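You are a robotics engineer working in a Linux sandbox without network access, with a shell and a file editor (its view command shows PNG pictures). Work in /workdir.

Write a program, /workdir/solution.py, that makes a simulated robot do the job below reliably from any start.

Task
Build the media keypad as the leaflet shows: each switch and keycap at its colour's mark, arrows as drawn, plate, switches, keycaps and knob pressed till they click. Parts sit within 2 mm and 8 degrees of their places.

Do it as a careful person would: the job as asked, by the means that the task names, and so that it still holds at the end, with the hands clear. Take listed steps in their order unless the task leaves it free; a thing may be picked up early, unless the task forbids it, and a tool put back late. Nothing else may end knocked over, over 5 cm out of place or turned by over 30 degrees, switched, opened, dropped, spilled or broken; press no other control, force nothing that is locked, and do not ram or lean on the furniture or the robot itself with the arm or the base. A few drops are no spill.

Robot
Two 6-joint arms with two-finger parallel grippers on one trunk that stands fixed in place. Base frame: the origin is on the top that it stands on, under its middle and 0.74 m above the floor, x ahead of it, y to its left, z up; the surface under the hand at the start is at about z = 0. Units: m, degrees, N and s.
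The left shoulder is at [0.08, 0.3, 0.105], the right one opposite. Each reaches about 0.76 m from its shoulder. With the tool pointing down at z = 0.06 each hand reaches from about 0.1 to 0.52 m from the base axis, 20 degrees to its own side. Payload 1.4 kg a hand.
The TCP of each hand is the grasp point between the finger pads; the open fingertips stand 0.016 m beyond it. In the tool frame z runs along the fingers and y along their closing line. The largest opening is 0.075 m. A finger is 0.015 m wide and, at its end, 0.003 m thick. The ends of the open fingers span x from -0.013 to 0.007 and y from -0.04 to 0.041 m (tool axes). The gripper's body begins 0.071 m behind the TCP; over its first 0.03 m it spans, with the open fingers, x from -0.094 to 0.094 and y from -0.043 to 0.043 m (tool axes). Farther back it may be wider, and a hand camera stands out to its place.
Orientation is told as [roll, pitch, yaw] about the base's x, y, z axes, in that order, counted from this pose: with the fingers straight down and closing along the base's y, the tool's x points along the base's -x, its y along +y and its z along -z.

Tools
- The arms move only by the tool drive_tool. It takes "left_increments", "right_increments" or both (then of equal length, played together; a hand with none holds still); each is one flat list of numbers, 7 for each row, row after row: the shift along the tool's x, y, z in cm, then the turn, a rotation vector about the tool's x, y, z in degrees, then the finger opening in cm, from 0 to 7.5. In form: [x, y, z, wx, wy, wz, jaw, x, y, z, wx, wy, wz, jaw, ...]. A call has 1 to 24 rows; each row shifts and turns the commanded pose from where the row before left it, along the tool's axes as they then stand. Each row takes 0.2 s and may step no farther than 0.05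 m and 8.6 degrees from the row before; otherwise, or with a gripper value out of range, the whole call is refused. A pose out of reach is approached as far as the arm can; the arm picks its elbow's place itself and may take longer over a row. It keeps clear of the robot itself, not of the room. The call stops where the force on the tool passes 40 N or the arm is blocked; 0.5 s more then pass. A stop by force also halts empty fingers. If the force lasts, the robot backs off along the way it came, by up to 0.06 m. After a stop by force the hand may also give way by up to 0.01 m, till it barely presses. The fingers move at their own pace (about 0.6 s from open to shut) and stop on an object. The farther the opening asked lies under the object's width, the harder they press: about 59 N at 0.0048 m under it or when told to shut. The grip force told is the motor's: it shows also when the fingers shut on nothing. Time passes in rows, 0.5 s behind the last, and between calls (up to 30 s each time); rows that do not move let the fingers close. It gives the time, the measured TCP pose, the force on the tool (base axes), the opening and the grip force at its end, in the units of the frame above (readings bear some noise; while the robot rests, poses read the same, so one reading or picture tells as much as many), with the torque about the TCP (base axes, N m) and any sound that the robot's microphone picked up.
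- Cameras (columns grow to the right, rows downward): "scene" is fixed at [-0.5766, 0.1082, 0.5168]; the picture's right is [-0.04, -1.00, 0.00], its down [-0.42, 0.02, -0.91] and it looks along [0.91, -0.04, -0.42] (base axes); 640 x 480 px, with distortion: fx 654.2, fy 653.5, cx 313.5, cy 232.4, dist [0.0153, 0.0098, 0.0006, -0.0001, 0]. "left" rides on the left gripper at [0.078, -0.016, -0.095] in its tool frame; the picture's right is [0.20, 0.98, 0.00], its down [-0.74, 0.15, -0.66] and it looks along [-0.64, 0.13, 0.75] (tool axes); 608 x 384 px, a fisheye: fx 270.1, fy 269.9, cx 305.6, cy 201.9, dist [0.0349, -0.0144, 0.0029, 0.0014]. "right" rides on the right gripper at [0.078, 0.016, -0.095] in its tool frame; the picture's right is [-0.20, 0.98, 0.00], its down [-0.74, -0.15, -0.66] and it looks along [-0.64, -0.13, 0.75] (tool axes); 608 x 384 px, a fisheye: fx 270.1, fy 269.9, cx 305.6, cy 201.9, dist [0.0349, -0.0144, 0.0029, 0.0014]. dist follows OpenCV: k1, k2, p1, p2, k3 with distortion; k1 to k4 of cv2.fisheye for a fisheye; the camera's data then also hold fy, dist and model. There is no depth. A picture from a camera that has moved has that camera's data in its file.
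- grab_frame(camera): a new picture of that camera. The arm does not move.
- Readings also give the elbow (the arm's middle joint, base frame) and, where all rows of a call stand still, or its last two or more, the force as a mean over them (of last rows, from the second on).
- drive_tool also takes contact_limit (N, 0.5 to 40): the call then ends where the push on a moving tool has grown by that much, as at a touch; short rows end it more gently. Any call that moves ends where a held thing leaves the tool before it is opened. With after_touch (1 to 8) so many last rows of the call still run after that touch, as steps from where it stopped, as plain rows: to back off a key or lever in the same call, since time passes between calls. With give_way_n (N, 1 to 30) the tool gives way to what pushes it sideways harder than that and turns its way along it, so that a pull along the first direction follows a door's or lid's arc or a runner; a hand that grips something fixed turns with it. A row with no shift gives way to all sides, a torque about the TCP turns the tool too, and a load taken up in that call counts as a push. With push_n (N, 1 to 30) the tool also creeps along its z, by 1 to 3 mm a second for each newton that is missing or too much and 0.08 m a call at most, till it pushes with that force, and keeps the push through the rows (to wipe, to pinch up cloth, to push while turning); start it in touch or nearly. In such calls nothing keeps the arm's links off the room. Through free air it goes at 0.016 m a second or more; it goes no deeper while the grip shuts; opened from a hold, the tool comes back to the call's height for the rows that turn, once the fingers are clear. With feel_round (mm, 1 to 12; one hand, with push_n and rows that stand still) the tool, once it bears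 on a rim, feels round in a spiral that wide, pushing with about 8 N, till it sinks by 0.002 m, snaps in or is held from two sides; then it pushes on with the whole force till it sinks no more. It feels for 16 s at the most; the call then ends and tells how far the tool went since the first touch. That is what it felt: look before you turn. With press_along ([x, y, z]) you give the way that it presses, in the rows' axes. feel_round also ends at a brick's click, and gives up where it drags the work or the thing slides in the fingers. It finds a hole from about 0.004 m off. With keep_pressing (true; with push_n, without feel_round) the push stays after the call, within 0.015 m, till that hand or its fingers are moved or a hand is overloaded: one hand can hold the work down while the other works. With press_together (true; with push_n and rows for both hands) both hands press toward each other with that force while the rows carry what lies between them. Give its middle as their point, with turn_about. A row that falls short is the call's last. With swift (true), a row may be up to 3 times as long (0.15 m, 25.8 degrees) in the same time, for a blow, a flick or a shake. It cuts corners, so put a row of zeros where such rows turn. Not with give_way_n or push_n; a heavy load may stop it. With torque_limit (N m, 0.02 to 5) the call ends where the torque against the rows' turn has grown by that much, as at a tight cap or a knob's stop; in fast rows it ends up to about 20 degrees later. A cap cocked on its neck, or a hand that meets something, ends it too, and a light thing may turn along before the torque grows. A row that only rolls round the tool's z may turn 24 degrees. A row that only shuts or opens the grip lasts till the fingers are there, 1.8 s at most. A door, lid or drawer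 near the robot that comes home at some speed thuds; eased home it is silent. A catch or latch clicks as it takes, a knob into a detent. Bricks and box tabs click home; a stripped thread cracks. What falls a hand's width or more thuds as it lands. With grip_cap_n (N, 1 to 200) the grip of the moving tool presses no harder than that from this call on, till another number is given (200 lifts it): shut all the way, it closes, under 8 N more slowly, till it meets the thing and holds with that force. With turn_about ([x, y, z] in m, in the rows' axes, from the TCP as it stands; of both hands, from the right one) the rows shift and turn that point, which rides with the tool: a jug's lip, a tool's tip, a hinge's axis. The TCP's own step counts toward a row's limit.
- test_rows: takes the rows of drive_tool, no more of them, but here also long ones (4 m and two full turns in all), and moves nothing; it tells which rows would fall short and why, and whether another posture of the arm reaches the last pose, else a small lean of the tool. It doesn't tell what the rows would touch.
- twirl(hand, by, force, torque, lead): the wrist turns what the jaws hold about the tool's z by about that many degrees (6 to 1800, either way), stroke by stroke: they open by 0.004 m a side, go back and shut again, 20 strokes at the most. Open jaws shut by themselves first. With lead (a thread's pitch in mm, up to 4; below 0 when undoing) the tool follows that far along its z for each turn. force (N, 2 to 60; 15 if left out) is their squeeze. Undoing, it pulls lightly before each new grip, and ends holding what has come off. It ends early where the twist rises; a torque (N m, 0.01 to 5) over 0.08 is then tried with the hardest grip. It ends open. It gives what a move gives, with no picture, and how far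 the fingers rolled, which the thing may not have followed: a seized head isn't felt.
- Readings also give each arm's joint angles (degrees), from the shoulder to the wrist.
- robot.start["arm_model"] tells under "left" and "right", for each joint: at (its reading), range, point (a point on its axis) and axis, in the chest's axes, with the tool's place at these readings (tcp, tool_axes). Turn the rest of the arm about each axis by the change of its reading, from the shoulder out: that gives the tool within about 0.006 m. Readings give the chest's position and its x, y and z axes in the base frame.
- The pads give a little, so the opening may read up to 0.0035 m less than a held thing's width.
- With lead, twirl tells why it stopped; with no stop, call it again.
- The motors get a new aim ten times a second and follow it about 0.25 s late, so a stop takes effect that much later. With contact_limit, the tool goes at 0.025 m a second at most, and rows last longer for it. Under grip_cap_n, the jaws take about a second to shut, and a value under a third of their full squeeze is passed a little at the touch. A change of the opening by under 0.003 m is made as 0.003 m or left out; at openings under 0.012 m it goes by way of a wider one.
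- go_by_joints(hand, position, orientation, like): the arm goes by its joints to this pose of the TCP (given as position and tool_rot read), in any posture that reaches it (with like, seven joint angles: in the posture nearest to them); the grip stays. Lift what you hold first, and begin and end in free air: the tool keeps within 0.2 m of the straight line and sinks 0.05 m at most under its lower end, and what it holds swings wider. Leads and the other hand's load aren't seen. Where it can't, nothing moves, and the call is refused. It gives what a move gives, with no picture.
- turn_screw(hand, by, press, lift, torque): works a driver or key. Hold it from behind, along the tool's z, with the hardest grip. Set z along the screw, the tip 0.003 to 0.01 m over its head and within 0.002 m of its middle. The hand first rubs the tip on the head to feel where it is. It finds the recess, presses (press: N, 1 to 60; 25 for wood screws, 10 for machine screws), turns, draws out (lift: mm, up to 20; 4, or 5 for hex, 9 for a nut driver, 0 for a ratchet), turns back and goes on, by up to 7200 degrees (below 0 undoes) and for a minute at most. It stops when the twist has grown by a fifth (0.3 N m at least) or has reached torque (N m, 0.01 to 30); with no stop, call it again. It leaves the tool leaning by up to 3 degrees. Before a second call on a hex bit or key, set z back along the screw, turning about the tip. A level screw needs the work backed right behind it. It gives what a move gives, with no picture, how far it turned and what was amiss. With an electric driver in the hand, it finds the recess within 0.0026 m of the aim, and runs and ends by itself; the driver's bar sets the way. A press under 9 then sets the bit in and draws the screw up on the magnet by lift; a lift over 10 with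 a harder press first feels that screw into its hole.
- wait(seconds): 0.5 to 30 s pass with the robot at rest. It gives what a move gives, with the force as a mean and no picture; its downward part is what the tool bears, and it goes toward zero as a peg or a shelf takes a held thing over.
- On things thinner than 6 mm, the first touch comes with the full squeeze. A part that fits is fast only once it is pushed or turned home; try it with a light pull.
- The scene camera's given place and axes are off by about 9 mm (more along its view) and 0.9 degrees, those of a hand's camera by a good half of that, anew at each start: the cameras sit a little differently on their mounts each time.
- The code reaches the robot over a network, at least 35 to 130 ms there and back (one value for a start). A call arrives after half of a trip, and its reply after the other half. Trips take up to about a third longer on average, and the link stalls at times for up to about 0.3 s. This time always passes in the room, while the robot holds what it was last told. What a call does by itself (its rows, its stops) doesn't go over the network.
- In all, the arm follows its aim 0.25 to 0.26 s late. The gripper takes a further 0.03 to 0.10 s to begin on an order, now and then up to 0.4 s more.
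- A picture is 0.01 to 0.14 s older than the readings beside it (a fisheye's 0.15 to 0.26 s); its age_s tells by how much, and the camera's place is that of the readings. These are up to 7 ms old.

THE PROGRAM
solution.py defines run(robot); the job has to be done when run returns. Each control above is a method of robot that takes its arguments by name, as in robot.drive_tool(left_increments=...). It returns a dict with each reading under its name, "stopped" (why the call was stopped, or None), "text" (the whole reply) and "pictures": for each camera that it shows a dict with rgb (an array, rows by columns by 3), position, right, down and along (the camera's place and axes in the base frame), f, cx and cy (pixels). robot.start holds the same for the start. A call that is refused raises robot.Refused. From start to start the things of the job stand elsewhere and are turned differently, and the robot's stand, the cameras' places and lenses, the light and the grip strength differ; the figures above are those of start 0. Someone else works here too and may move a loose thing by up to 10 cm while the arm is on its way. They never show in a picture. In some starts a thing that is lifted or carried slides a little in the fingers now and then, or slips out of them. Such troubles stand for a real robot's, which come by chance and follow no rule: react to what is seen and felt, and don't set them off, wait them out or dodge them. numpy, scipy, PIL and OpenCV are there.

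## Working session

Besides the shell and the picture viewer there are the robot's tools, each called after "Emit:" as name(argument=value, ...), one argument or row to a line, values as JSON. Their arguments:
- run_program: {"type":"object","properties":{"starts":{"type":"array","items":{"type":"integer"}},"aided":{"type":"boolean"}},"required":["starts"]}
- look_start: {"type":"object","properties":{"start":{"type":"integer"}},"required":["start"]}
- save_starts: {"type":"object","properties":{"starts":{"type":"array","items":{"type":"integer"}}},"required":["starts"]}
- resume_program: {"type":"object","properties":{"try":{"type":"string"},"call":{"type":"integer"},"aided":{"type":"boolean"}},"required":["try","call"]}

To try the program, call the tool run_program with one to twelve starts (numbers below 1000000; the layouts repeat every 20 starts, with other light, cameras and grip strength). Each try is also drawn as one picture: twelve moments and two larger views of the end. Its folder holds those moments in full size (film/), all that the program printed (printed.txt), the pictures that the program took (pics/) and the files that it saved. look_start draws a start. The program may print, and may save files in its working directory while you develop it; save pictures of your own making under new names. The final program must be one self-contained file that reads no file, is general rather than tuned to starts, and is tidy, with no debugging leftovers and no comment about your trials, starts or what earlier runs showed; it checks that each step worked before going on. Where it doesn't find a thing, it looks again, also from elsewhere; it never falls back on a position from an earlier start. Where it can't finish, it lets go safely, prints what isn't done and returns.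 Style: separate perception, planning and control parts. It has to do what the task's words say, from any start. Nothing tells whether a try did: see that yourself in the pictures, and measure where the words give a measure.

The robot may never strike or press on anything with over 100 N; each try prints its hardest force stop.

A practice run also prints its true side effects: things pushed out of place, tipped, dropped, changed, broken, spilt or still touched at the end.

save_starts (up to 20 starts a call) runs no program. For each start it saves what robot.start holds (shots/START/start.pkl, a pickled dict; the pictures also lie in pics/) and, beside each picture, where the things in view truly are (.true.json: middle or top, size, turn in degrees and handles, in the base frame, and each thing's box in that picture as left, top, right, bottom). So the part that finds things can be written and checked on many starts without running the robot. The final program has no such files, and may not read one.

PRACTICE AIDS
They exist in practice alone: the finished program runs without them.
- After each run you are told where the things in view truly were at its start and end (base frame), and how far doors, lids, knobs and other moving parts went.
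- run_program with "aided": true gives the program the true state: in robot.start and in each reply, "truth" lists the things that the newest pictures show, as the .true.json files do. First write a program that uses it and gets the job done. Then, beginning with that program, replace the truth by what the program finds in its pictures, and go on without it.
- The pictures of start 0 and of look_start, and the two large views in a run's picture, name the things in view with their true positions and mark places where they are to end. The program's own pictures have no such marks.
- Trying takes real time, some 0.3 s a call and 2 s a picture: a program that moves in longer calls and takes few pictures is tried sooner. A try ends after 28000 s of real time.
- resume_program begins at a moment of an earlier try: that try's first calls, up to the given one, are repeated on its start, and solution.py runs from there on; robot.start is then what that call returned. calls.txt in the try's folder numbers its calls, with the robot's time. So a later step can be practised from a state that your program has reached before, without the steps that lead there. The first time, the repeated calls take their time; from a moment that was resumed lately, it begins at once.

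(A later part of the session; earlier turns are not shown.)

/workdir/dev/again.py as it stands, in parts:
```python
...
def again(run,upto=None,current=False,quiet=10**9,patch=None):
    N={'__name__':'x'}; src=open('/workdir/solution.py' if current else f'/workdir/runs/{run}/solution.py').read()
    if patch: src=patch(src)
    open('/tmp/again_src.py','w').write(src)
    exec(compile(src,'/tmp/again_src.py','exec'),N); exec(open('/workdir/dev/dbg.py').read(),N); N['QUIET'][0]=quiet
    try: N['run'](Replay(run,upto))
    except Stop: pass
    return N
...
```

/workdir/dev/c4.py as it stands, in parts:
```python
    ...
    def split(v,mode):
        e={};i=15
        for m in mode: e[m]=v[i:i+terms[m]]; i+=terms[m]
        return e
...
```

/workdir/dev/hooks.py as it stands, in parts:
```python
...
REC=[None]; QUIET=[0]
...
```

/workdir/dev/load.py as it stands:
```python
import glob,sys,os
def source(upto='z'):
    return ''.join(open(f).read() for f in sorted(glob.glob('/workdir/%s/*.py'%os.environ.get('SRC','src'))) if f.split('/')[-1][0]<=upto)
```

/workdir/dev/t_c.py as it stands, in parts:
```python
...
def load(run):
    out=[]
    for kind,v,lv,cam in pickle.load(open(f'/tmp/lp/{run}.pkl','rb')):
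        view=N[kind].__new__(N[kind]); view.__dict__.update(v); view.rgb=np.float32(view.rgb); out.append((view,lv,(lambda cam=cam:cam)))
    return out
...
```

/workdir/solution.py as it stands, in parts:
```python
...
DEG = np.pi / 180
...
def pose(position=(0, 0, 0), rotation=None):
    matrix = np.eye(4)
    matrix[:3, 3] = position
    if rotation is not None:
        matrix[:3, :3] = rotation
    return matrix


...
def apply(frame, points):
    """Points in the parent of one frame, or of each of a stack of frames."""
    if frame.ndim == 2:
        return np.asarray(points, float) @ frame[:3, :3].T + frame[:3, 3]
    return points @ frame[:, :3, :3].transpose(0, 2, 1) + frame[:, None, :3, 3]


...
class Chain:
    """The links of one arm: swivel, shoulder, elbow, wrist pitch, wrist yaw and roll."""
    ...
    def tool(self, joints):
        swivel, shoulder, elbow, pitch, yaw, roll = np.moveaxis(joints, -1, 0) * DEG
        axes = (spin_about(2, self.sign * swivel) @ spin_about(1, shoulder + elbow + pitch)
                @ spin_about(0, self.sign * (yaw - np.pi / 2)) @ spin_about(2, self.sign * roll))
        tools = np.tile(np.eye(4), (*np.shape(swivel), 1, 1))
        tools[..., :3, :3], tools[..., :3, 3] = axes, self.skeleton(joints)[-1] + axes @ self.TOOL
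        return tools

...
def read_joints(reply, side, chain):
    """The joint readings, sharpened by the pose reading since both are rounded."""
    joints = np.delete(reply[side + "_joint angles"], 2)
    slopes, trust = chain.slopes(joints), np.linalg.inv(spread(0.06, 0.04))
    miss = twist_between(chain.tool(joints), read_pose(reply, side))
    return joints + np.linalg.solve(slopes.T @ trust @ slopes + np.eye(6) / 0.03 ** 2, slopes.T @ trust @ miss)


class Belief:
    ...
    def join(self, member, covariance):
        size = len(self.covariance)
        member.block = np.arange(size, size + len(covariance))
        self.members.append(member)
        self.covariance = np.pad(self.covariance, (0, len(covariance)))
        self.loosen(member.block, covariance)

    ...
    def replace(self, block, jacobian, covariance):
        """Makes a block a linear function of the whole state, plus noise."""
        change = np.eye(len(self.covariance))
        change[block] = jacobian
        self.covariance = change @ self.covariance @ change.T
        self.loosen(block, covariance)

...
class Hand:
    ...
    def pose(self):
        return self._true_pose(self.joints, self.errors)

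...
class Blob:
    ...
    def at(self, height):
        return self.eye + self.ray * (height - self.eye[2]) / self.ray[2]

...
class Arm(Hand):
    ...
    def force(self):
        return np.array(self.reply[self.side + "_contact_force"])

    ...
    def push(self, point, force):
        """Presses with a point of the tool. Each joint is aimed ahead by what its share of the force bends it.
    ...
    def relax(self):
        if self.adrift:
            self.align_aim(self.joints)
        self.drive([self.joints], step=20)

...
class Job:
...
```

```bash
cd /workdir; grep -n "TRY\|SEATED" runs/034_start150/notes.txt | grep -v "green key sw" | cut -c1-170 | head -30; sed -n 690,722p runs/034_start150/notes.txt | cut -c1-200;  sed -n 1026,1046p runs/034_start150/notes.txt | cut -c1-200; python dev/st.py 028 | tail -20
```

```text
77:[91 140] TRY circuit board [0. 0.] True [-0.5  1.1  2.5  1.3  0.6  0.1] F [-3.7  1.7  2.2]
81:[100 147] SEATED circuit board (True, False) [-1.   0.4  1.9 -0.  -0.  -0. ] [276.  43.  25.] yaw 15 tilt 0
108:[140 195] TRY switch plate [0. 0.] True [-0.8  1.   2.5  0.9  0.5  0.1] F [0.  0.4 2.3]
116:[151 206] SEATED switch plate (True, True) [-1.7  1.3  1.3  0.1  0.2  0. ] [276.  43.  19.] yaw 15 tilt 0
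289:[308 412] TRY red key switch [0. 0.] True [0.3 0.  0.7 1.1 0.  0.1] F [0.1 0.  3. ]
299:[321 423] SEATED red key switch (True, False) [ 0.8  0.3 -0.3 -0.3 -0.1 -0.1] [214.  27.  24.] yaw -165 tilt 0
313:[337 440] SEATED red key switch (True, True) [ 0.7  0.5 -0.9  2.2 -0.2  1.2] [214.  27.  23.] yaw -165 tilt 0
443:[447 585] TRY yellow key switch [0. 0.] True [-0.2  0.6  0.8  0.9  1.   0.1] F [-1.1 -0.9  1.7]
449:[455 592] SEATED yellow key switch (True, True) [ 0.4 -0.   0.3  0.3 -1.1 -0.4] [236.  38.  23.] yaw 103 tilt 0
1175:[1324 1565] TRY blue key switch [0. 0.] True [0.3 0.5 0.7 0.9 0.7 0.1] F [0.6 0.6 2.4]
1184:[1335 1576] SEATED blue key switch (True, True) [-0.5 -0.2  0.6 -1.1  0.8 -0.9] [281.  47.  23.] yaw -77 tilt 0
1352:[1498 1790] TRY purple key switch [0. 0.] True [-0.2  0.5  0.8  0.6  1.3  0.2] F [-1.2  0.6  2.4]
1357:[1505 1796] SEATED purple key switch (True, True) [ 0.2  0.7 -1.6 -0.7 -1.6  0. ] [305.  48.  23.] yaw 102 tilt 0
1481:[1603 1916] TRY red keycap [0. 0.] True [-0.3 -0.2 -0.4  0.1  0.6  0.1] F [-0.5 -1.2  2.5]
1487:[1611 1923] SEATED red keycap (True, True) [ 0.5 -0.3 -2.1  0.1  0.5 -0. ] [215.  31.  34.] yaw -80 tilt 0
1626:[1754 2108] TRY yellow keycap [0. 0.] True [-0.5 -0.  -0.1 -0.6  0.6 -0.1] F [-1.5 -1.4  2.7]
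1632:[1761 2114] SEATED yellow keycap (True, True) [ 0.1 -0.2 -0.5 -1.1 -1.6 -0.8] [238.  33.  34.] yaw 11 tilt 0
1741:[1863 2256] TRY green keycap [0. 0.] True [ 0.   0.6 -0.5  0.8  0.4 -0.1] F [-0.4  1.4  1.5]
1748:[1871 2264] SEATED green keycap (True, True) [ 0.6  0.2 -1.4  0.4 -0.9  0.4] [260.  38.  34.] yaw 13 tilt 0
1868:[2017 2465] TRY blue keycap [0. 0.] True [-0.6  0.   0.3  0.1  0.5  0.3] F [ 0.9 -0.2  0.2]
1875:[2025 2473] SEATED blue keycap (True, True) [ 0.4  0.2 -1.5  0.1 -0.1  0.5] [283.  43.  34.] yaw 13 tilt 0
1976:[2152 2644] TRY purple keycap [0. 0.] True [-0.2  0.  -0.3  0.2  0.1  0. ] F [-0.3  1.8  2.2]
1982:[2160 2652] SEATED purple keycap (True, True) [ 0.3 -0.3 -1.4 -0.1  0.   0.1] [305.  47.  34.] yaw 102 tilt 0
2060:[2263 2779] TRY volume knob [0. 0.] True [-1.1  0.4  3.3  0.4  0.9  0. ] F [-1.8  1.   2.4]
2067:[2272 2788] SEATED volume knob (True, True) [ 2.2  1.2 -1.6  1.6 -4.4  1. ] [335.  54.  31.] yaw 19 tilt 0
[734 910]    fit green key switch len 110 sup 0.96 like 0.00 m 12.0 
[734 910]    fit keypad case len 1011 sup 0.94 like 0.00 m 12.0 
[737 912]    fit green key switch len 87 sup 0.93 like 0.00 m 12.0 
[737 912]    fit keypad case len 1022 sup 0.94 like 0.00 m 12.0 
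[740 914]    fit green key switch len 85 sup 0.93 like 0.00 m 12.0 
[740 914]    fit keypad case len 1013 sup 0.95 like 0.00 m 12.0 
[745 921] TRY green key switch [0. 0.] True [-0.2 -0.4  0.1 -1.   0.6  0.4] F [-0.8 -1.7  2. ]
[746 922]   press 6.0 [-0.8  0.3  7.5] 0
[747 923]   press 9.7 [ 0.2  1.5 11.5] 0
[748 924]   press 13.4 [ 2.   1.4 16.5] 0
[749 925]   press 17.1 [ 0.8  2.4 19.9] 0
[750 926]   press 20.8 [-0.5 -1.1 23.4] 0
[753 928]    fit green key switch len 91 sup 0.76 like 0.00 m 12.0 
[753 928]    fit green key switch len 74 sup 0.90 like 0.00 m 12.0 r0.13
[753 928]    fit keypad case len 1041 sup 0.95 like 0.00 m 12.0 
[756 930]    fit green key switch len 135 sup 0.88 like 0.00 m 12.0 
[756 930]    fit keypad case len 1061 sup 0.96 like 0.00 m 12.0 
[760 936] TRY green key switch [0. 0.] True [-0.8 -0.3  1.9 -1.   1.3 -0.1] F [-1.2 -1.2  1.7]
[761 937]   press 6.0 [0.4 1.5 8.4] 0
[762 938]   press 9.7 [ 0.   0.1 12. ] 0
[763 939]   press 13.4 [ 0.3  0.4 15.4] 0
[764 940]   press 17.1 [-0.4  1.4 20. ] 0
[765 941]   press 20.8 [-0.6 -1.4 21.9] 0
[769 944]    fit green key switch len 84 sup 0.93 like 0.00 m 12.0 
[769 944]    fit keypad case len 1042 sup 0.96 like 0.00 m 12.0 
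[772 946]    fit green key switch len 133 sup 0.90 like 0.00 m 12.0 
[772 946]    fit keypad case len 1031 sup 0.96 like 0.00 m 12.0 
[775 948]    fit green key switch len 122 sup 0.93 like 0.00 m 12.0 
[775 948]    fit keypad case len 1061 sup 0.94 like 0.00 m 12.0 
[780 955] TRY green key switch [0.9 0. ] False [ 0.5  1.5  5.4 -0.1  0.3 -0.3] F [-1.8 -1.9  2.3]
[783 956]    fit green key switch len 147 sup 0.89 like 0.00 m 12.0 
[783 956]    fit keypad case len 1074 sup 0.94 like 0.00 m 12.0 
[791 967] TRY green key switch [0.  0.9] True [-1.2 -0.2  2.2 -0.3  0.4 -0.1] F [-1.7 -1.   0.5]
[1199 1413]    fit keypad case len 1044 sup 0.95 like 0.00 m 12.0 
[1202 1415]    fit green key switch len 115 sup 0.91 like 0.00 m 12.0 
[1202 1415]    fit keypad case len 1034 sup 0.93 like 0.00 m 12.0 
[1205 1417]    fit green key switch len 137 sup 0.88 like 0.00 m 12.0 
[1205 1417]    fit keypad case len 1056 sup 0.92 like 0.00 m 12.0 
[1208 1419]    fit green key switch len 140 sup 0.94 like 0.00 m 12.0 
[1208 1419]    fit keypad case len 1073 sup 0.95 like 0.00 m 12.0 
[1217 1431] TRY green key switch [0. 0.] True [-0.  -0.6  1.  -0.4  0.9 -0.1] F [ 0.4 -0.1  0.8]
[1218 1432] TEXT None heard: snap
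[1218 1432]   press 6.0 [0.1 0.7 6.3] 1
[1224 1437]    fit green key switch len 131 sup 0.98 like 0.00 m 12.0 
[1224 1437]    fit keypad case len 1156 sup 0.96 like 0.00 m 12.0 
[1224 1437] SEATED green key switch (True, True) [ 0.2 -0.4 -0.1 -1.2 -0.5  0.1] [258.  42.  23.] yaw -78 tilt 0
[1224 1437] leg blue key switch right cost 3.02 1.86 tilt 0.0 to [279.25  46.95  15.67] SEAT
[1225 1438] route right [ 42.47  11.25 104.41  63.89  90.77 -50.62] costs [2.]
[1229 1444]    fit keypad case len 189 sup 0.91 like 0.00 m 12.0 
[1229 1444]    fit blue key switch len 110 sup 0.74 like 0.00 m 12.0 
[1229 1444]    fit blue key switch len 114 sup 0.88 like 0.00 m 12.0 r0.13
[1229 1444]    fit purple key switch len 113 sup 0.99 like 0.00 m 12.0 
[1229 1444]    fit yellow keycap len 136 sup 0.94 like 0.00 m 12.0 
[1229 1444]    arrow yellow keycap d200 f0.85 [0.98 0.34 0.94 0.36]
board held mean [ 0.  -0.   0.2  0.1  0.1  0. ] sd [0.7 0.3 0.8 1.3 1.1 0.3] z range -1.8 1.3
   tries [(1, 11), (5, 1)] seated sd [1.  0.9 0.6 1.3 0.3 0.2]
   last 12 z pct [-0.7 -0.1  0.9  2.2  2.8] xy-offset rms [1.1 0.9]
   miss 4 z pct [9.2 9.2 9.4 9.6 9.6] xy-offset rms [1.3 0.7]
plate held mean [ 0.  -0.  -0.4 -0.1 -0.1  0.1] sd [0.5 0.  0.7 0.4 0.1 0.1] z range -1.6 0.8
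   tries [(1, 9), (3, 2), (4, 1)] seated sd [1.4 0.8 0.4 0.5 0.3 0.2]
   last 12 z pct [1.4 1.5 2.2 2.8 3. ] xy-offset rms [1.1 0.7]
   miss 7 z pct [5.5 6.  6.7 7.7 7.8] xy-offset rms [0.8 0.4]
sw held mean [-0.5  0.   0.1  0.1 -1.4  0. ] sd [0.7 0.2 0.7 1.1 2.5 0.5] z range -1.7 1.7
   tries [(0, 4), (1, 51), (2, 5), (5, 1), (6, 2)] seated sd [0.3 0.4 0.7 0.9 1.1 0.6]
   last 59 z pct [-0.5 -0.1  0.7  1.3  2.3] xy-offset rms [0.6 0.3]
   miss 19 z pct [1.6 1.9 2.5 3.9 4.2] xy-offset rms [1.2 0.8]
cap held mean [ 0.3 -0.  -0.3  0.1  1.7  0. ] sd [0.5 0.1 0.6 0.5 0.8 0.3] z range -1.6 1.2
   tries [(1, 55)] seated sd [0.6 0.2 0.9 0.7 0.9 0.6]
   last 55 z pct [-0.8 -0.4  0.3  1.   2.6] xy-offset rms [0.8 0.4]
knob held mean [-0.1  0.  -0.3  0.   1.   0. ] sd [0.3 0.1 0.3 0.6 0.7 0. ] z range -0.9 0.2
   tries [(1, 11)] seated sd [0.4 0.7 1.  2.4 2.  1.1]
   last 11 z pct [1.1 1.4 2.4 3.  4.2] xy-offset rms [1.6 0.7]
```

```bash
cd /workdir; head -3 runs/034_start153/notes.txt | cut -c1-220; grep -l "did not close on the circuit" runs/02[2-8]*/printed.txt | wc -l; ls -d runs/02[2-8]* | wc -l; cat dev/test_pop.py | head -40; cat dev/build.py dev/final.py; grep -n "^74[3-6]\b" runs/034_start150/calls.txt | cut -c1-200
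```

```text
[0 0]    guess green [347. 340.] a4772 d197 board 0.63 s0.65 y163 t11; board 0.90 s0.68 y-17 t11; board 1.04 s0.38 y-179 t27; board 1.15 s0.67 y-17 t11;
[0 0] FOUND circuit board [322.4 347.2   5.1] yaw 163 tilt 11 | true [307. 351.  20.] yaw -18 tilt 7
[0 0]    guess None plate 3.00 s0.97 y-110 t4;
1
78

_press=Job.press; _inspect=Job.inspect; _secure=Job.secure
def variant(job): return int(round(abs(job.arms[0].robot.start['left_position'][0])*1e4))%3
def press(self,arm,point,limit):
    held=self.sight.held_by(arm)
    if held and held.name=='switch plate': limit=6; note('VARIANT',variant(self))
    return _press(self,arm,point,limit)
def inspect(self,arm,part,clicked): return _inspect(self,arm,part,clicked or part.name=='switch plate')
def secure(self):
    if len(self.sight.mounted)>=(2,4,13)[variant(self)]: _secure(self)
Job.press,Job.inspect,Job.secure=press,inspect,secure
import sys
from load import *
s=source().replace('def run(robot)','def main(robot)')+open('/workdir/dev/hooks.py').read()
for f in sys.argv[1:]: s+=open(f).read()
open('/workdir/solution.py','w').write(s)
"""writes the tidy solution.py (no hooks, no notes)"""
import re,sys
from load import *
lines=[l for l in source().split('\n') if not re.match(r'\s*note(_\w+)?\(.*\)$',l)]
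s='\n'.join(lines).replace('JOB[0] = ','').rstrip('\n')+'\n'
assert not re.search(r'\bnote(_\w+)?\(|JOB',s)
compile(s,'solution.py','exec')
open(sys.argv[1] if len(sys.argv)>1 else '/workdir/solution.py','w').write(s)
743:743 917.4 s drive_tool
744:744 918.6 s drive_tool
745:745 920.8 s drive_tool
746:746 922.0 s drive_tool
```

```bash
cd /workdir/dev; cat > state.py <<'EOF'
from again import *
run,k=sys.argv[1],int(sys.argv[2])
N=again(run,k+1,patch=lambda s:s+'''
_press=Job.press
def press(self,arm,point,limit):
    STATE[len(REC[0].log)-1]=dict(side=arm.side,aim=arm.aim.tolist(),command=arm.command.tolist(),point=np.array(point).tolist(),keypad=self.keypad.pose.tolist())
    return _press(self,arm,point,limit)
Job.press=press; STATE={}
''')
pickle.dump(N['STATE'],open(f'state_{run}.pkl','wb')); print(list(N['STATE']))
EOF
python state.py 034_start150 1160
cat > mk_rub.py <<'EOF'
import pickle,sys
from load import *
run,k,body=sys.argv[1],int(sys.argv[2]),open(sys.argv[3]).read()
S=pickle.load(open(f'state_{run}.pkl','rb'))[k]
s=source().replace('def run(robot)','def main0(robot)')+open('hooks.py').read()+'\nS=%r\n'%S+'''
class Bare(Arm):
    def __init__(s,robot):
        s.robot,s.side,s.chain=robot,S['side'],Chain(S['side']); s.aim,s.command=np.array(S['aim']),np.array(S['command']); s.jaws=0.0; s.clicks=0; s.adrift=False; s.reply=robot.start; s.read(robot.start)
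    def read(s,reply): s.joints=read_joints(reply,s.side,s.chain); s.opening=reply[s.side+'_grip_width']*1000
def run(robot):
    arm=Bare(robot); point=np.array(S['point']); K=np.array(S['keypad'])[:3,:3]; at=lambda:apply(arm.chain.tool(arm.joints),point); p0=at()
    def tell(*a): print(*a,'moved',((at()-p0)@K).round(2),'F',(arm.force@K).round(1),'clicks',arm.clicks)
'''+''.join('    '+l+'\n' for l in body.split('\n'))
open('/workdir/solution.py','w').write(s)
EOF
cat > rubA.txt <<'EOF'
for f in (6,13,20): arm.push(point,-f*Z); tell('press',f)
arm.relax(); tell('relax')
for side,down in ((3,3),(4,5),(6,6)):
    for a in (0,60,120,180,240,300):
        if arm.clicks: break
        arm.push(point,K@np.array([side*np.cos(a*DEG),side*np.sin(a*DEG),-down])); tell('rub',side,down,a)
for f in (6,13,20): arm.push(point,-f*Z); tell('press',f)
arm.relax(); tell('relax')
EOF
python mk_rub.py 034_start150 745 rubA.txt
```

```text
Trying again: the hand does not get down to the red key switch.
DIVERGED at 178 go_by_joints grab_frame
DIVERGED at 180 drive_tool go_by_joints
cpu 35 calls 179
[91, 140]
Traceback (most recent call last):
  File "/workdir/dev/mk_rub.py", line 4, in <module>
    S=pickle.load(open(f'state_{run}.pkl','rb'))[k]
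      ~~~~~~~~~~~~~~~~~~~~~~~~~~~~~~~~~~~~~~~~~~^^^
KeyError: 745
```

Emit:
resume_program(
  try="034_start150",
  call=745,
  aided=true,
)

```text
start 150: the program ran to its end; ended at 921 s after 0 calls; force stops 0; side effects: pad plate is still touched; pad switch green is still touched; picture: runs/035_start150/film.png
truly, at the start (base frame, m): keypad case middle [0.276, 0.043, 0.012], turned 15.0 degrees; circuit board middle [0.182, 0.32, 0.01], turned -97.0 degrees; switch plate middle [0.344, 0.234, 0.016], turned -92.0 degrees; red key switch middle [0.171, -0.257, 0.009], turned 42.0 degrees; yellow key switch middle [0.348, -0.131, 0.009], turned 49.0 degrees; green key switch middle [0.404, -0.272, 0.009], turned -177.0 degrees; blue key switch middle [0.3, -0.137, 0.014], turned -90.0 degrees; purple key switch middle [0.353, -0.199, 0.009], turned 27.0 degrees; red keycap middle [0.093, -0.001, 0.006], turned -49.0 degrees; yellow keycap middle [0.213, -0.13, 0.006], turned -68.0 degrees; green keycap middle [0.23, -0.053, 0.006], turned 108.0 degrees; blue keycap middle [0.245, -0.283, 0.006], turned 128.0 degrees; purple keycap middle [0.358, -0.093, 0.006], turned -159.0 degrees; volume knob middle [0.332, -0.048, 0.008], turned 159.0 degrees; plate rest middle [0.344, 0.234, 0.007], turned -92.0 degrees; board rest middle [0.254, 0.262, 0.007], turned -71.0 degrees
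truly, at the end (base frame, m): keypad case middle [0.276, 0.046, 0.012], turned 13.0 degrees; circuit board middle [0.276, 0.046, 0.025], turned 12.0 degrees; switch plate middle [0.276, 0.046, 0.019], turned 12.0 degrees; red key switch middle [0.214, 0.033, 0.023], turned -167.0 degrees; yellow key switch middle [0.236, 0.038, 0.023], turned 103.0 degrees; green key switch middle [0.258, 0.043, 0.025], turned -78.0 degrees; blue key switch middle [0.3, -0.137, 0.014], turned -90.0 degrees; purple key switch middle [0.353, -0.199, 0.009], turned 27.0 degrees; red keycap middle [0.093, -0.001, 0.006], turned -49.0 degrees; yellow keycap middle [0.213, -0.13, 0.006], turned -68.0 degrees; green keycap middle [0.23, -0.053, 0.006], turned 108.0 degrees; purple keycap middle [0.358, -0.093, 0.006], turned -159.0 degrees; volume knob middle [0.332, -0.048, 0.008], turned 159.0 degrees; board rest middle [0.254, 0.262, 0.007], turned -71.0 degrees; plate rest middle [0.344, 0.234, 0.007], turned -92.0 degrees; switch holder middle [0.3, -0.171, 0.004], turned -90.0 degrees
Traceback (most recent call last):
  File "solution.py", line 2429, in run
    try: main(r)
         ~~~~^^^
  File "solution.py", line 2382, in main
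    job = JOB[0] = Job(robot)
                   ~~~^^^^^^^
  File "solution.py", line 2006, in __init__
    self.arms = [Arm(robot, belief, side) for side in ("left", "right")]
                 ~~~^^^^^^^^^^^^^^^^^^^^^
  File "solution.py", line 1844, in __init__
    super().__init__(belief, side, robot.start)
    ~~~~~~~~~~~~~~~~^^^^^^^^^^^^^^^^^^^^^^^^^^^
  File "solution.py", line 748, in __init__
    picture = start["pictures"][side]
              ~~~~~~~~~~~~~~~~~^^^^^^
KeyError: 'left'

cpu 0 calls 1
```

```bash
cd /workdir; ls; wc -l src/*; cat dev/final.py; diff -r src src_034 && echo same
```

```text
dev
pics
runs
shots
solution.py
src
src_016
src_018
src_019
src_020
src_022
src_023
src_024
src_025
src_026
src_028
src_030
src_032
src_034
src_034a
start0
truth.py
v
   194 src/a_geometry.py
   250 src/b_shapes.py
   225 src/c_view.py
   292 src/d_belief.py
   563 src/e_sight.py
   305 src/f_plan.py
   155 src/h_control.py
   407 src/i_job.py
  2391 total
"""writes the tidy solution.py (no hooks, no notes)"""
import re,sys
from load import *
lines=[l for l in source().split('\n') if not re.match(r'\s*note(_\w+)?\(.*\)$',l)]
s='\n'.join(lines).replace('JOB[0] = ','').rstrip('\n')+'\n'
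assert not re.search(r'\bnote(_\w+)?\(|JOB',s)
compile(s,'solution.py','exec')
open(sys.argv[1] if len(sys.argv)>1 else '/workdir/solution.py','w').write(s)
same
```

```bash
cd /workdir/dev; python final.py; wc /workdir/solution.py; sed -n 1,460p /workdir/solution.py
```

```text
  2371  14236 120390 /workdir/solution.py
"""Builds the media keypad: board, plate, five switches, five keycaps and the knob.

Lengths are in mm and angles in degrees unless said otherwise. A pose is a 4x4 matrix.
A twist is a shift and a rotation vector (rad) about a frame's own origin, in its parent's axes.
"""
import contextlib
import itertools
from dataclasses import dataclass

import cv2
import numpy as np
from scipy.linalg import block_diag
from scipy.ndimage import binary_fill_holes
from scipy.spatial import ConvexHull
from scipy.spatial.transform import Rotation

# ======================================================================================
# Geometry
# ======================================================================================

DEG = np.pi / 180
X, Y, Z = np.eye(3)
POINTING_DOWN = np.diag([-1.0, 1.0, -1.0])


def spin(vector):
    """Rotation matrix of a rotation vector (rad)."""
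    return cv2.Rodrigues(np.array(vector, float))[0]


def spin_about(axis, angles):
    """Rotation matrices about the axis of that number, for one angle (rad) or a stack of them."""
    cross = np.cross(np.eye(3), np.eye(3)[axis])
    angles = np.asarray(angles)[..., None, None]
    return np.eye(3) + np.sin(angles) * cross + (1 - np.cos(angles)) * cross @ cross


def spin_vector(rotation):
    return Rotation.from_matrix(rotation).as_rotvec()


def pose(position=(0, 0, 0), rotation=None):
    matrix = np.eye(4)
    matrix[:3, 3] = position
    if rotation is not None:
        matrix[:3, :3] = rotation
    return matrix


def turn(axis, degrees):
    return pose(rotation=spin(axis * degrees * DEG))


def shift(x=0.0, y=0.0, z=0.0):
    return pose((x, y, z))


def inverse(frame):
    return pose(-frame[:3, :3].T @ frame[:3, 3], frame[:3, :3].T)


def apply(frame, points):
    """Points in the parent of one frame, or of each of a stack of frames."""
    if frame.ndim == 2:
        return np.asarray(points, float) @ frame[:3, :3].T + frame[:3, 3]
    return points @ frame[:, :3, :3].transpose(0, 2, 1) + frame[:, None, :3, 3]


def moved(frame, twist):
    return pose(frame[:3, 3] + twist[:3], spin(twist[3:]) @ frame[:3, :3])


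def twist_between(start, end):
    return np.r_[end[:3, 3] - start[:3, 3], spin_vector(end[:3, :3] @ start[:3, :3].T)]


def gap(start, end):
    """Distance and angle between two poses."""
    twist = twist_between(start, end)
    return np.linalg.norm(twist[:3]), np.linalg.norm(twist[3:]) / DEG


def carried_twist(lever):
    """Matrix that takes a body's twist to the twist of a frame at that lever from its origin."""
    matrix = np.eye(6)
    matrix[:3, 3:] = np.cross(np.eye(3), lever).T
    return matrix


def twist_axes(rotation):
    return np.kron(np.eye(2), rotation)


def unit(vectors):
    return vectors / (np.linalg.norm(vectors, axis=-1, keepdims=True) + 1e-12)


def spread(shifts, turns):
    """Covariance of a twist from its standard deviations in mm and degrees."""
    return np.diag(np.r_[np.ones(3) * shifts, np.ones(3) * turns * DEG] ** 2)


def ramp(values, low, high):
    """Rises from 0 at low to 1 at high."""
    return np.clip((values - low) / (high - low), 0, 1)


def tilt(frames):
    """Angle between the vertical and the z axis of a frame, or of each of a stack of them."""
    return np.arccos(frames[..., 2, 2].clip(-1, 1)) / DEG


def distance_to_segment(points, start, end):
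    along = end - start
    share = (((points - start) * along).sum(-1, keepdims=True) / (along * along).sum(-1, keepdims=True)).clip(0, 1)
    return np.linalg.norm(points - start - share * along, axis=-1)


class Solid:
    """A convex body of one tone, with convex holes through it. With no step its edges are not looked for."""

    def __init__(self, tone, vertices, holes=(), step=1.5):
        self.tone, self.step = tone, step
        self.vertices = np.array(vertices, float)
        self.holes = [Solid(tone, hole, step=step and min(step, 2.5)) for hole in holes]
        self.centre = self.vertices.mean(0)
        self.radius = np.linalg.norm(self.vertices - self.centre, axis=1).max()
        hull = ConvexHull(self.vertices)
        self.planes = hull.equations[np.unique(hull.equations.round(4), axis=0, return_index=True)[1]]
        edges = [np.delete(hull.simplices[face], corner)
                 for face, neighbours in enumerate(hull.neighbors)
                 for corner, other in enumerate(neighbours)
                 if other > face and hull.equations[face, :3] @ hull.equations[other, :3] < 0.9999]
        self.samples = self._sample(np.array(edges), step)

    def placed(self, frame, step):
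        return Solid(self.tone, apply(frame, self.vertices), [apply(frame, hole.vertices) for hole in self.holes], step)

    def _sample(self, edges, step):
        """Points along the edges, as the edge's two vertices, the share of the way and the count."""
        lengths = np.linalg.norm(self.vertices[edges[:, 1]] - self.vertices[edges[:, 0]], axis=1)
        counts = (np.maximum(1, np.round(lengths / (step or 1))) * (lengths > 0.3) * bool(step)).astype(int)
        shares = np.array([(k + 0.5) / n for n in counts for k in range(n)])
        return (*np.repeat(edges, counts, axis=0).T, shares, np.repeat(counts, counts))

    def edge_points(self):
        """Points on all edges, and the piece of edge that each stands for."""
        first, second, shares, counts = self.samples
        along = self.vertices[second] - self.vertices[first]
        own = (self.vertices[first] + shares[:, None] * along, along / counts[:, None])
        return [np.vstack(part) for part in zip(own, *(hole.edge_points() for hole in self.holes))]

    def contains(self, points, depth):
        """Which points lie at least that deep within its hull."""
        return (points @ self.planes[:, :3].T + self.planes[:, 3]).max(1) < -depth

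    def _span(self, eye, rays):
        slope = rays @ self.planes[:, :3].T
        slope[slope == 0] = 1e-12
        reach = -(self.planes[:, :3] @ eye + self.planes[:, 3]) / slope
        return np.where(slope < 0, reach, 0).max(1), np.where(slope > 0, reach, np.inf).min(1)

    def depth(self, eye, rays):
        """How far each ray goes till it meets the solid; infinite where it misses."""
        depth = np.full(len(rays), np.inf)
        offset = self.centre - eye
        near = np.flatnonzero(offset @ offset - (rays @ offset) ** 2 < self.radius ** 2)
        if len(near):
            enter, leave = self._span(eye, rays[near])
            for hole in self.holes:
                start, end = hole._span(eye, rays[near])
                enter = np.where((start <= enter + 1e-4) & (enter < end), end + 1e-4, enter)
            depth[near] = np.where(enter < leave, enter, np.inf)
        return depth


def ring(radius, z, x=0.0, y=0.0, sides=16):
    angles = np.arange(sides) * 2 * np.pi / sides
    radius = radius / np.cos(np.pi / sides) ** (2 / 3)
    return np.c_[x + radius * np.cos(angles), y + radius * np.sin(angles), np.full(sides, z)]


def rectangle(half_x, half_y, z, x=0.0, y=0.0, corner=0.0):
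    """Outline of a level rectangle with rounded corners."""
    angles = np.array([0, 45, 90]) * DEG if corner else np.zeros(1)
    quarter = np.c_[half_x + corner * (np.cos(angles) - 1), half_y + corner * (np.sin(angles) - 1)]
    outline = np.vstack([quarter * signs for signs in itertools.product((1, -1), repeat=2)])
    return np.c_[outline + (x, y), np.full(len(outline), z)]


def prism(outline, height):
    return np.vstack([outline, outline + height * Z])


# ======================================================================================
# The parts and the robot, as known beforehand
# ======================================================================================
# The keypad's x points toward the knob and the colour marks lie at -y. Each part's origin
# is the middle of its lowest face when it stands as it will in the keypad.

COLOURS = ("red", "yellow", "green", "blue", "purple")
KEY_X = dict(zip(COLOURS, (-64, -41, -18, 5, 28)))
KNOB_X = 58
PINS = ((-81, 15), (-81, -15), (81, 0))


def bore(radius, low, high, x=0.0, y=0.0):
    return prism(ring(radius, low, x, y, 12), high - low)


def taper(low_half, low, high_half, high, corner=0.0):
    return np.vstack([rectangle(half, half, z, corner=corner) for half, z in ((low_half, low), (high_half, high))])


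def case_shape():
    solids = [Solid("black", prism(rectangle(87.4, 22.6, 3, corner=1.5), 9), step=4),
              *(Solid("black", prism(rectangle(72, 3.5, 12, y=y), 3.3), step=8) for y in (-15.6, 15.6)),
              Solid("black", prism(rectangle(88, 23.5, 0), 4), step=None)]
    for pin in PINS:
        solids.append(Solid("brass", bore(3.7, 12, 15.4, *pin)))
        solids.append(Solid("brass", np.vstack([bore(2.2, 15.4, 21.8, *pin), ring(0.8, 24, *pin, 12)])))
    return solids


def board_shape():
    holes = [bore(2.88, 0, 1.4, *pin) for pin in PINS] + [bore(2.27, 0, 1.4, x) for x in KEY_X.values()]
    return [Solid("board", prism(rectangle(88, 23.95, 0, corner=3), 1.4), holes, step=4),
            Solid("steel", prism(rectangle(6, 6, 1.4, KNOB_X), 5.2), step=None),
            Solid("steel", bore(3, 6.6, 19, KNOB_X)),
            Solid("steel", prism(rectangle(4.5, 3.7, 1.4, 40, 20.5), 3.2), step=None)]


def plate_shape():
    holes = [bore(2.92, -0.1, 5, *pin) for pin in PINS]
    holes += [taper(7.3, -0.1, 7.17, 5) + x * X for x in (*KEY_X.values(), KNOB_X)]
    holes.append(prism(rectangle(6, 6, -0.1, 40, 21), 5.1))
    marks = [Solid(colour, prism(rectangle(6.96, 2.95, 5, x, -19), 0.03), step=3) for colour, x in KEY_X.items()]
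    return [Solid("white", prism(rectangle(89, 26, -0.1, corner=3.5), 5.1), holes, step=4), *marks]


def switch_shape(colour):
    return [Solid("black", prism(ring(1.9, 0, sides=8), 3)),
            Solid("black", taper(6.55, 3.05, 6.91, 7.57, 0.94)),
            Solid(colour, taper(7.62, 7.57, 7.62, 8.65)),
            Solid(colour, taper(7.6, 8.65, 6.53, 13.91, 1.84)),
            Solid("white", taper(2.61, 13.91, 2.61, 17.91), step=1.2)]


CAP_TOP = 10.93


def keycap_shape(colour):
    def arrow(back, tip, half):
        return np.array([(back, -half, CAP_TOP), (back, half, CAP_TOP), (tip, 0, CAP_TOP)])

    double = [arrow(-4.04, -0.29, 2.88), arrow(0.23, 4.04, 2.88)]
    signs = {"red": [ring(3.1, CAP_TOP, sides=12)], "yellow": [half * (-1, 1, 1) for half in double],
             "green": [arrow(-2.18, 3.28, 4.25)], "blue": double, "purple": [rectangle(2.85, 2.85, CAP_TOP)]}
    body = np.vstack([rectangle(9.03, 9.03, 0, corner=2.23), rectangle(7.71, 7.71, CAP_TOP, corner=1.95)])
    socket = Solid("hollow", taper(2.7, -0.05, 2.7, 0), step=1.2)
    return [Solid(colour, body), socket, *(Solid("white", prism(sign, 0.05), step=1.2) for sign in signs[colour])]


def knob_shape(skirt_step):
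    top = [ring(radius, z, sides=24) for radius, z in ((10.66, 10), (10.66, 14.4), (10.4, 14.9))]
    return [Solid("black", np.vstack(top), step=2.5), Solid("black", prism(ring(10.66, 0, sides=24), 10), step=skirt_step)]


# One finger in the tool's frame, with its pad at y = 0: its cross sections from tip to root.
TIP_X, TIP_Z = 1.5, 15.5
TIP = np.array([TIP_X, 0, TIP_Z])
FINGER = ([(6.9, 0, TIP_Z), (6.9, 2.8, TIP_Z), (-3.9, 0, TIP_Z), (-3.9, 2.8, TIP_Z), (-15.7, 0, 2.6)],
          [(7.05, 0.86, -11.7), (7.05, 7.5, -11.7), (-28.7, 0.86, -11.7), (-28.7, 4, -11.7)],
          [(7, 3.4, -53.9), (7, 25.2, -53.9), (-66.3, 3.4, -53.9), (-66.3, 8, -53.9)],
          [(7, 4.4, -78.4), (7, 25, -78.4), (-86, 4.4, -78.4), (-86, 12, -78.4)])


def fingers_shape(opening):
    return [Solid("finger", (np.array(low + high) + opening / 2 * Y) * (1, side, 1), step=3)
            for side in (1, -1) for low, high in zip(FINGER, FINGER[1:])]


def hand_probes(opening):
    """Points on the outside of the fingers, the gripper's body, the camera and the wrist."""
    heights = (-78.4, -53.9, -11.7, 2.6, TIP_Z)
    sections = [(7, 25, -86, 12), (7, 25, -66, 8), (7, 7.5, -29, 4), (7, 5, -16, 2), (7, 2.8, -3.9, 2.8)]
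    finger = [(7, 0, TIP_Z), (-3.9, 0, TIP_Z), (-16, 0, 2.6), *itertools.product((-90, -77), (2, 12, 22), (-51,))]
    for z in (TIP_Z, 9, 2.6, -4.5, -12, -25, -40, -54, -71):
        corners = np.array([np.interp(z, heights, values) for values in zip(*sections)])
        finger += [(*point, z) for point in np.linspace(corners[:2], corners[2:], 4)]
    finger = np.array(finger) + opening / 2 * Y
    boxes = (((-94, 10), range(-45, 46, 15), (-71, -101)), ((-110,), range(-45, 46, 15), (-103,)),
             ((63, 88), (-33, 0, 33), (-83,)), ((97,), (-33, 0, 33), (-100, -117)), ((-80, -8), (-36, 36), (-140, -210)))
    return np.vstack([finger, finger * (1, -1, 1), *(list(itertools.product(*box)) for box in boxes)])


def hand_balls(opening, sign):
    """Centres and radii of the balls that the robot keeps clear of itself."""
    finger = np.array([(0, 0, 8, 11), (-10, -1, -31, 26), (-13, 8, -65, 29), (-78, 10, -63, 24)]) + (0, opening / 2, 0, 0)
    balls = np.vstack([finger, finger * (1, -1, 1, 1), (-43, 0, -119, 32), (-48, 0, -180, 43), (84, sign * 19, -115, 20)])
    return balls[:, :3], balls[:, 3]


@dataclass
class Design:
    """What the leaflet tells of a part, and how it is handled."""

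    name: str
    solids: list
    tone: str               # the colour by which it is spotted
    seat: tuple = ()        # its origin in the keypad
    turns: tuple = (0,)     # the turns about its upright at which it looks the same
    rests: tuple = ()       # the other ways in which it may lie, as turns about its x and y
    tips: tuple = ()        # the leans, told alike, from which it tips into one of these when it is let go
    widths: dict = None     # for each turn of the fingers about its upright, the width between them
    diagonal: float = 0     # its width across the corners, if it may be moved to a better place by them
    grip: tuple = ()        # the point that is gripped
    floor: float = 0        # how low the fingers may reach on it
    rim: float = 0          # how high over its seat it is caught when the aim is off
    sunk: float = 0         # how high it seems to stand at most once it has gone in
    force: float = 0        # the hardest push (N) to make it click; none where it only lies in place
    crown: tuple = ()       # the point on which a fingertip may press it home
    clarity: tuple = (0.6, 0.6)     # the support that it takes to recognise it, before and after it has been held
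    gloss: float = 0.35     # how much worse its colours may match where its outline does so well
    matt: list = None       # its shape for a fit in the hand, without the edges that fade as they mirror the plate
    reversible: bool = False    # whether it looks the same upside down

    def resting(self, leans=()):
        """Its poses on a level top: upright, at any such leans, and as it may lie."""
        points = np.vstack([solid.vertices for solid in self.solids])
        frames = [turn(X, roll) @ turn(Y, pitch) for roll, pitch in ((0, 0), *leans, *self.rests)]
        return [shift(z=-apply(frame, points)[:, 2].min()) @ frame for frame in frames]

    def grasps(self):
        """Tool poses in its frame, with their widths. However the tool is pitched, it reaches to the floor."""
        ways = [(yaw, pitch, width) for yaw, width in self.widths.items() for pitch in range(-180, 180, 15)]
        ways += [(yaw, pitch, self.diagonal) for yaw in range(45, 360, 90) for pitch in range(-30, 31, 15) if self.diagonal]
        for yaw, pitch, width in ways:
            slant = abs((pitch + 45) % 90 - 45) * DEG
            depth = (self.grip[2] - self.floor - 5.4 * np.sin(slant)) / np.cos(slant)
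            axes = turn(Z, yaw) @ pose(rotation=POINTING_DOWN) @ turn(Y, pitch)
            yield shift(*self.grip) @ axes @ shift(-TIP_X, 0, depth - TIP_Z), width


def designs():
    """The case, then the other parts in the leaflet's order."""
    quarters, sides = (0, 90, 180, 270), np.array([(1, 0), (-1, 0), (0, 1), (0, -1)])
    yield Design("keypad case", case_shape(), "black")
    yield Design("circuit board", board_shape(), "green", (0, 0, 15.4), rests=((0, 12), (0, -12), (0, 25), (0, -25)),
                 widths=dict.fromkeys(quarters, 12), grip=(KNOB_X, 0, 4.5), floor=2.8, rim=8.6, sunk=4.5, gloss=0.75)
    yield Design("switch plate", plate_shape(), "white", (0, 0, 17),
                 widths={0: 52, 180: 52}, grip=(0, 0, 2.5), floor=0.8, rim=7, sunk=3.2, force=32, crown=(0, 15, 5))
    for colour, x in KEY_X.items():
        yield Design(colour + " key switch", switch_shape(colour), colour, (x, 0, 14.44),
                     quarters, ((0, 99), (0, 31), (0, 78), (0, 137)),
                     widths=dict.fromkeys(quarters, 15), diagonal=20, grip=(0, 0, 11.5), floor=9.4,
                     rim=4.6, sunk=1.5, force=20, crown=(0, 0, 18), clarity=(0.71, 0.65), gloss=1.8)
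    for colour, x in KEY_X.items():
        yield Design(colour + " keycap", keycap_shape(colour), colour, (x, 0, 30.3),
                     quarters if colour in ("red", "purple") else (0,), (*102 * sides, (180, 0)), tuple(35 * sides),
                     widths=dict.fromkeys(quarters, 17.5), diagonal=23, grip=(0, 0, 5.5), floor=3.5,
                     rim=2.2, sunk=0.5, force=24, crown=(0, 0, CAP_TOP), clarity=(0.86, 0.76))
    twelfths = tuple(range(0, 360, 30))
    yield Design("volume knob", knob_shape(2.5), "black", (KNOB_X, 0, 24), twelfths, ((0, 90), (0, 180)), ((0, 25), (0, 110)),
                 widths=dict.fromkeys(twelfths, 21.3), grip=(0, 0, 7.5), floor=5,
                 rim=10.5, sunk=4, force=32, crown=(0, 0, 15), clarity=(0.85, 0.85), matt=knob_shape(None), reversible=True)


class Chain:
    """The links of one arm: swivel, shoulder, elbow, wrist pitch, wrist yaw and roll."""

    LOW = np.array([-148, -88, 2, -88, 2, -118.0])
    HIGH = np.array([173, 118, 175, 88, 178, 118.0])
    SHOULDER = np.array([20, 0, 105.0])
    UPPER, FORE, BEND, WRIST = 264.0, 252.25, 13.77, 74.5
    TOOL = np.array([44, 0, 165.9])
    PARKED = np.array([0, -20, 115, 82, 90, 0.0])

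    def __init__(self, side):
        self.sign = 1 if side == "right" else -1
        self.foot = np.array([60, -self.sign * 300.0, 0])

    def skeleton(self, joints):
        """Places of the shoulder, the elbow and the two wrist axes, for one set of joint angles or a stack."""
        swivel, shoulder, elbow, pitch = np.moveaxis(joints, -1, 0)[:4, ..., None] * DEG
        outward = np.cos(swivel) * X + self.sign * np.sin(swivel) * Y
        slopes = (shoulder, shoulder + elbow - self.BEND * DEG, shoulder + elbow + pitch)
        points = [self.foot + self.SHOULDER[0] * outward + self.SHOULDER[2] * Z]
        for length, slope in zip((self.UPPER, self.FORE, self.WRIST), slopes):
            points.append(points[-1] + length * (np.sin(slope) * outward + np.cos(slope) * Z))
        return points

    def tool(self, joints):
        swivel, shoulder, elbow, pitch, yaw, roll = np.moveaxis(joints, -1, 0) * DEG
        axes = (spin_about(2, self.sign * swivel) @ spin_about(1, shoulder + elbow + pitch)
                @ spin_about(0, self.sign * (yaw - np.pi / 2)) @ spin_about(2, self.sign * roll))
        tools = np.tile(np.eye(4), (*np.shape(swivel), 1, 1))
        tools[..., :3, :3], tools[..., :3, 3] = axes, self.skeleton(joints)[-1] + axes @ self.TOOL
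        return tools

    def slopes(self, joints, point=(0, 0, 0)):
        """Twist of a point of the tool per degree of each joint."""
        here, *nudged = self.tool(np.vstack([joints, joints + 0.01 * np.eye(6)])) @ pose(point)
        return np.array([twist_between(here, there) for there in nudged]).T / 0.01

    def joints(self, tools):
        """Joint angles for one tool pose or a stack of them; NaN where out of reach."""
        axes = tools[..., :3, :3]
        wrist = tools[..., :3, 3] - axes @ self.TOOL - self.foot
        swivel = np.arctan2(wrist[..., 1], wrist[..., 0])
        cos, sin = np.cos(swivel)[..., None], np.sin(swivel)[..., None]
        ahead = cos * axes[..., 0, :] + sin * axes[..., 1, :]
        aside = cos * axes[..., 1, :] - sin * axes[..., 0, :]
        slope = np.arctan2(ahead[..., 2], axes[..., 2, 2]) % (2 * np.pi)
        out = np.hypot(wrist[..., 0], wrist[..., 1]) - self.SHOULDER[0] - self.WRIST * np.sin(slope)
        up = wrist[..., 2] - self.SHOULDER[2] - self.WRIST * np.cos(slope)
        fold = (out ** 2 + up ** 2 - self.UPPER ** 2 - self.FORE ** 2) / (2 * self.UPPER * self.FORE)
        fold = np.arccos(np.where(np.abs(fold) < 1, fold, np.nan))
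        shoulder = np.arctan2(out, up) - np.arctan2(self.FORE * np.sin(fold), self.UPPER + self.FORE * np.cos(fold))
        elbow = fold + self.BEND * DEG
        yaw = np.pi / 2 - self.sign * np.arcsin(aside[..., 2].clip(-1, 1))
        roll = self.sign * np.arctan2(aside[..., 0], aside[..., 1])
        return np.stack([self.sign * swivel, shoulder, elbow, slope - shoulder - elbow, yaw, roll], -1) / DEG

    def margin(self, joints):
        """Degrees left to the nearest joint limit or to a stretched elbow."""
        low = np.maximum(self.LOW, (-180, -180, self.BEND + 12, -180, 0, -180))
        return np.nan_to_num(np.minimum(joints - low, self.HIGH - joints).min(-1), nan=-90)

    def clearance(self, joints, centres, radii, berth=0):
        """Room left between balls on the tool and the robot itself, with a berth round its pole and the other arm parked."""
        shoulder, elbow, wrist, _ = (point[:, None] for point in self.skeleton(joints))
        hand = apply(self.tool(joints), centres)
        forearm = wrist + np.array([0, 0.33, 0.5, 0.67, 0.83])[:, None] * (elbow - wrist)
        balls = np.concatenate([hand, forearm], 1) * (1, -self.sign, 1)
        capsules = (((0, 0, 0), (0, 0, 22), 53 + berth), ((7, 0, 74), (-257, 0, 674), 23 + berth),
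                    ((65, 220, 40), (65, 380, 40), 32), ((65, -220, 40), (65, -380, 40), 32),
                    ((80, -300, 105), (-10, -300, 353), 65), ((210, -300, 160), (215, -300, 250), 80),
                    ((215, -300, 260), (215, -300, 400), 130))
        room = np.min([distance_to_segment(balls, np.array(start), np.array(end)) - radius
                       for start, end, radius in capsules], axis=0) - np.r_[radii, 40, 35, 38, 38, 38]
        return np.minimum(room.min(1), (distance_to_segment(hand, shoulder, elbow) - radii - 43).min(1))


# ======================================================================================
# Perception: pictures and the fitting of shapes to them
# ======================================================================================

HUES = {"red": (1.0, 0.16, 0.14), "yellow": (1.0, 0.72, 0.05), "green": (0.2, 1.0, 0.35),
        "blue": (0.15, 0.42, 1.0), "purple": (0.6, 0.22, 1.0), "board": (0.2, 1.0, 0.45),
        "brass": (1.0, 0.7, 0.1)}
CHROMA = {tone: unit(np.array(rgb) - np.mean(rgb)) for tone, rgb in HUES.items()}
TONES = [*HUES, "white", "black", "hollow", "steel", "finger", None]
NOTHING = TONES.index(None)


def contrast(inner, outer):
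    """Weights on red, green and blue that give more on the inner tone than on the outer one."""
    grey = np.full(3, 0.58)
    if inner in CHROMA or outer in CHROMA:
```

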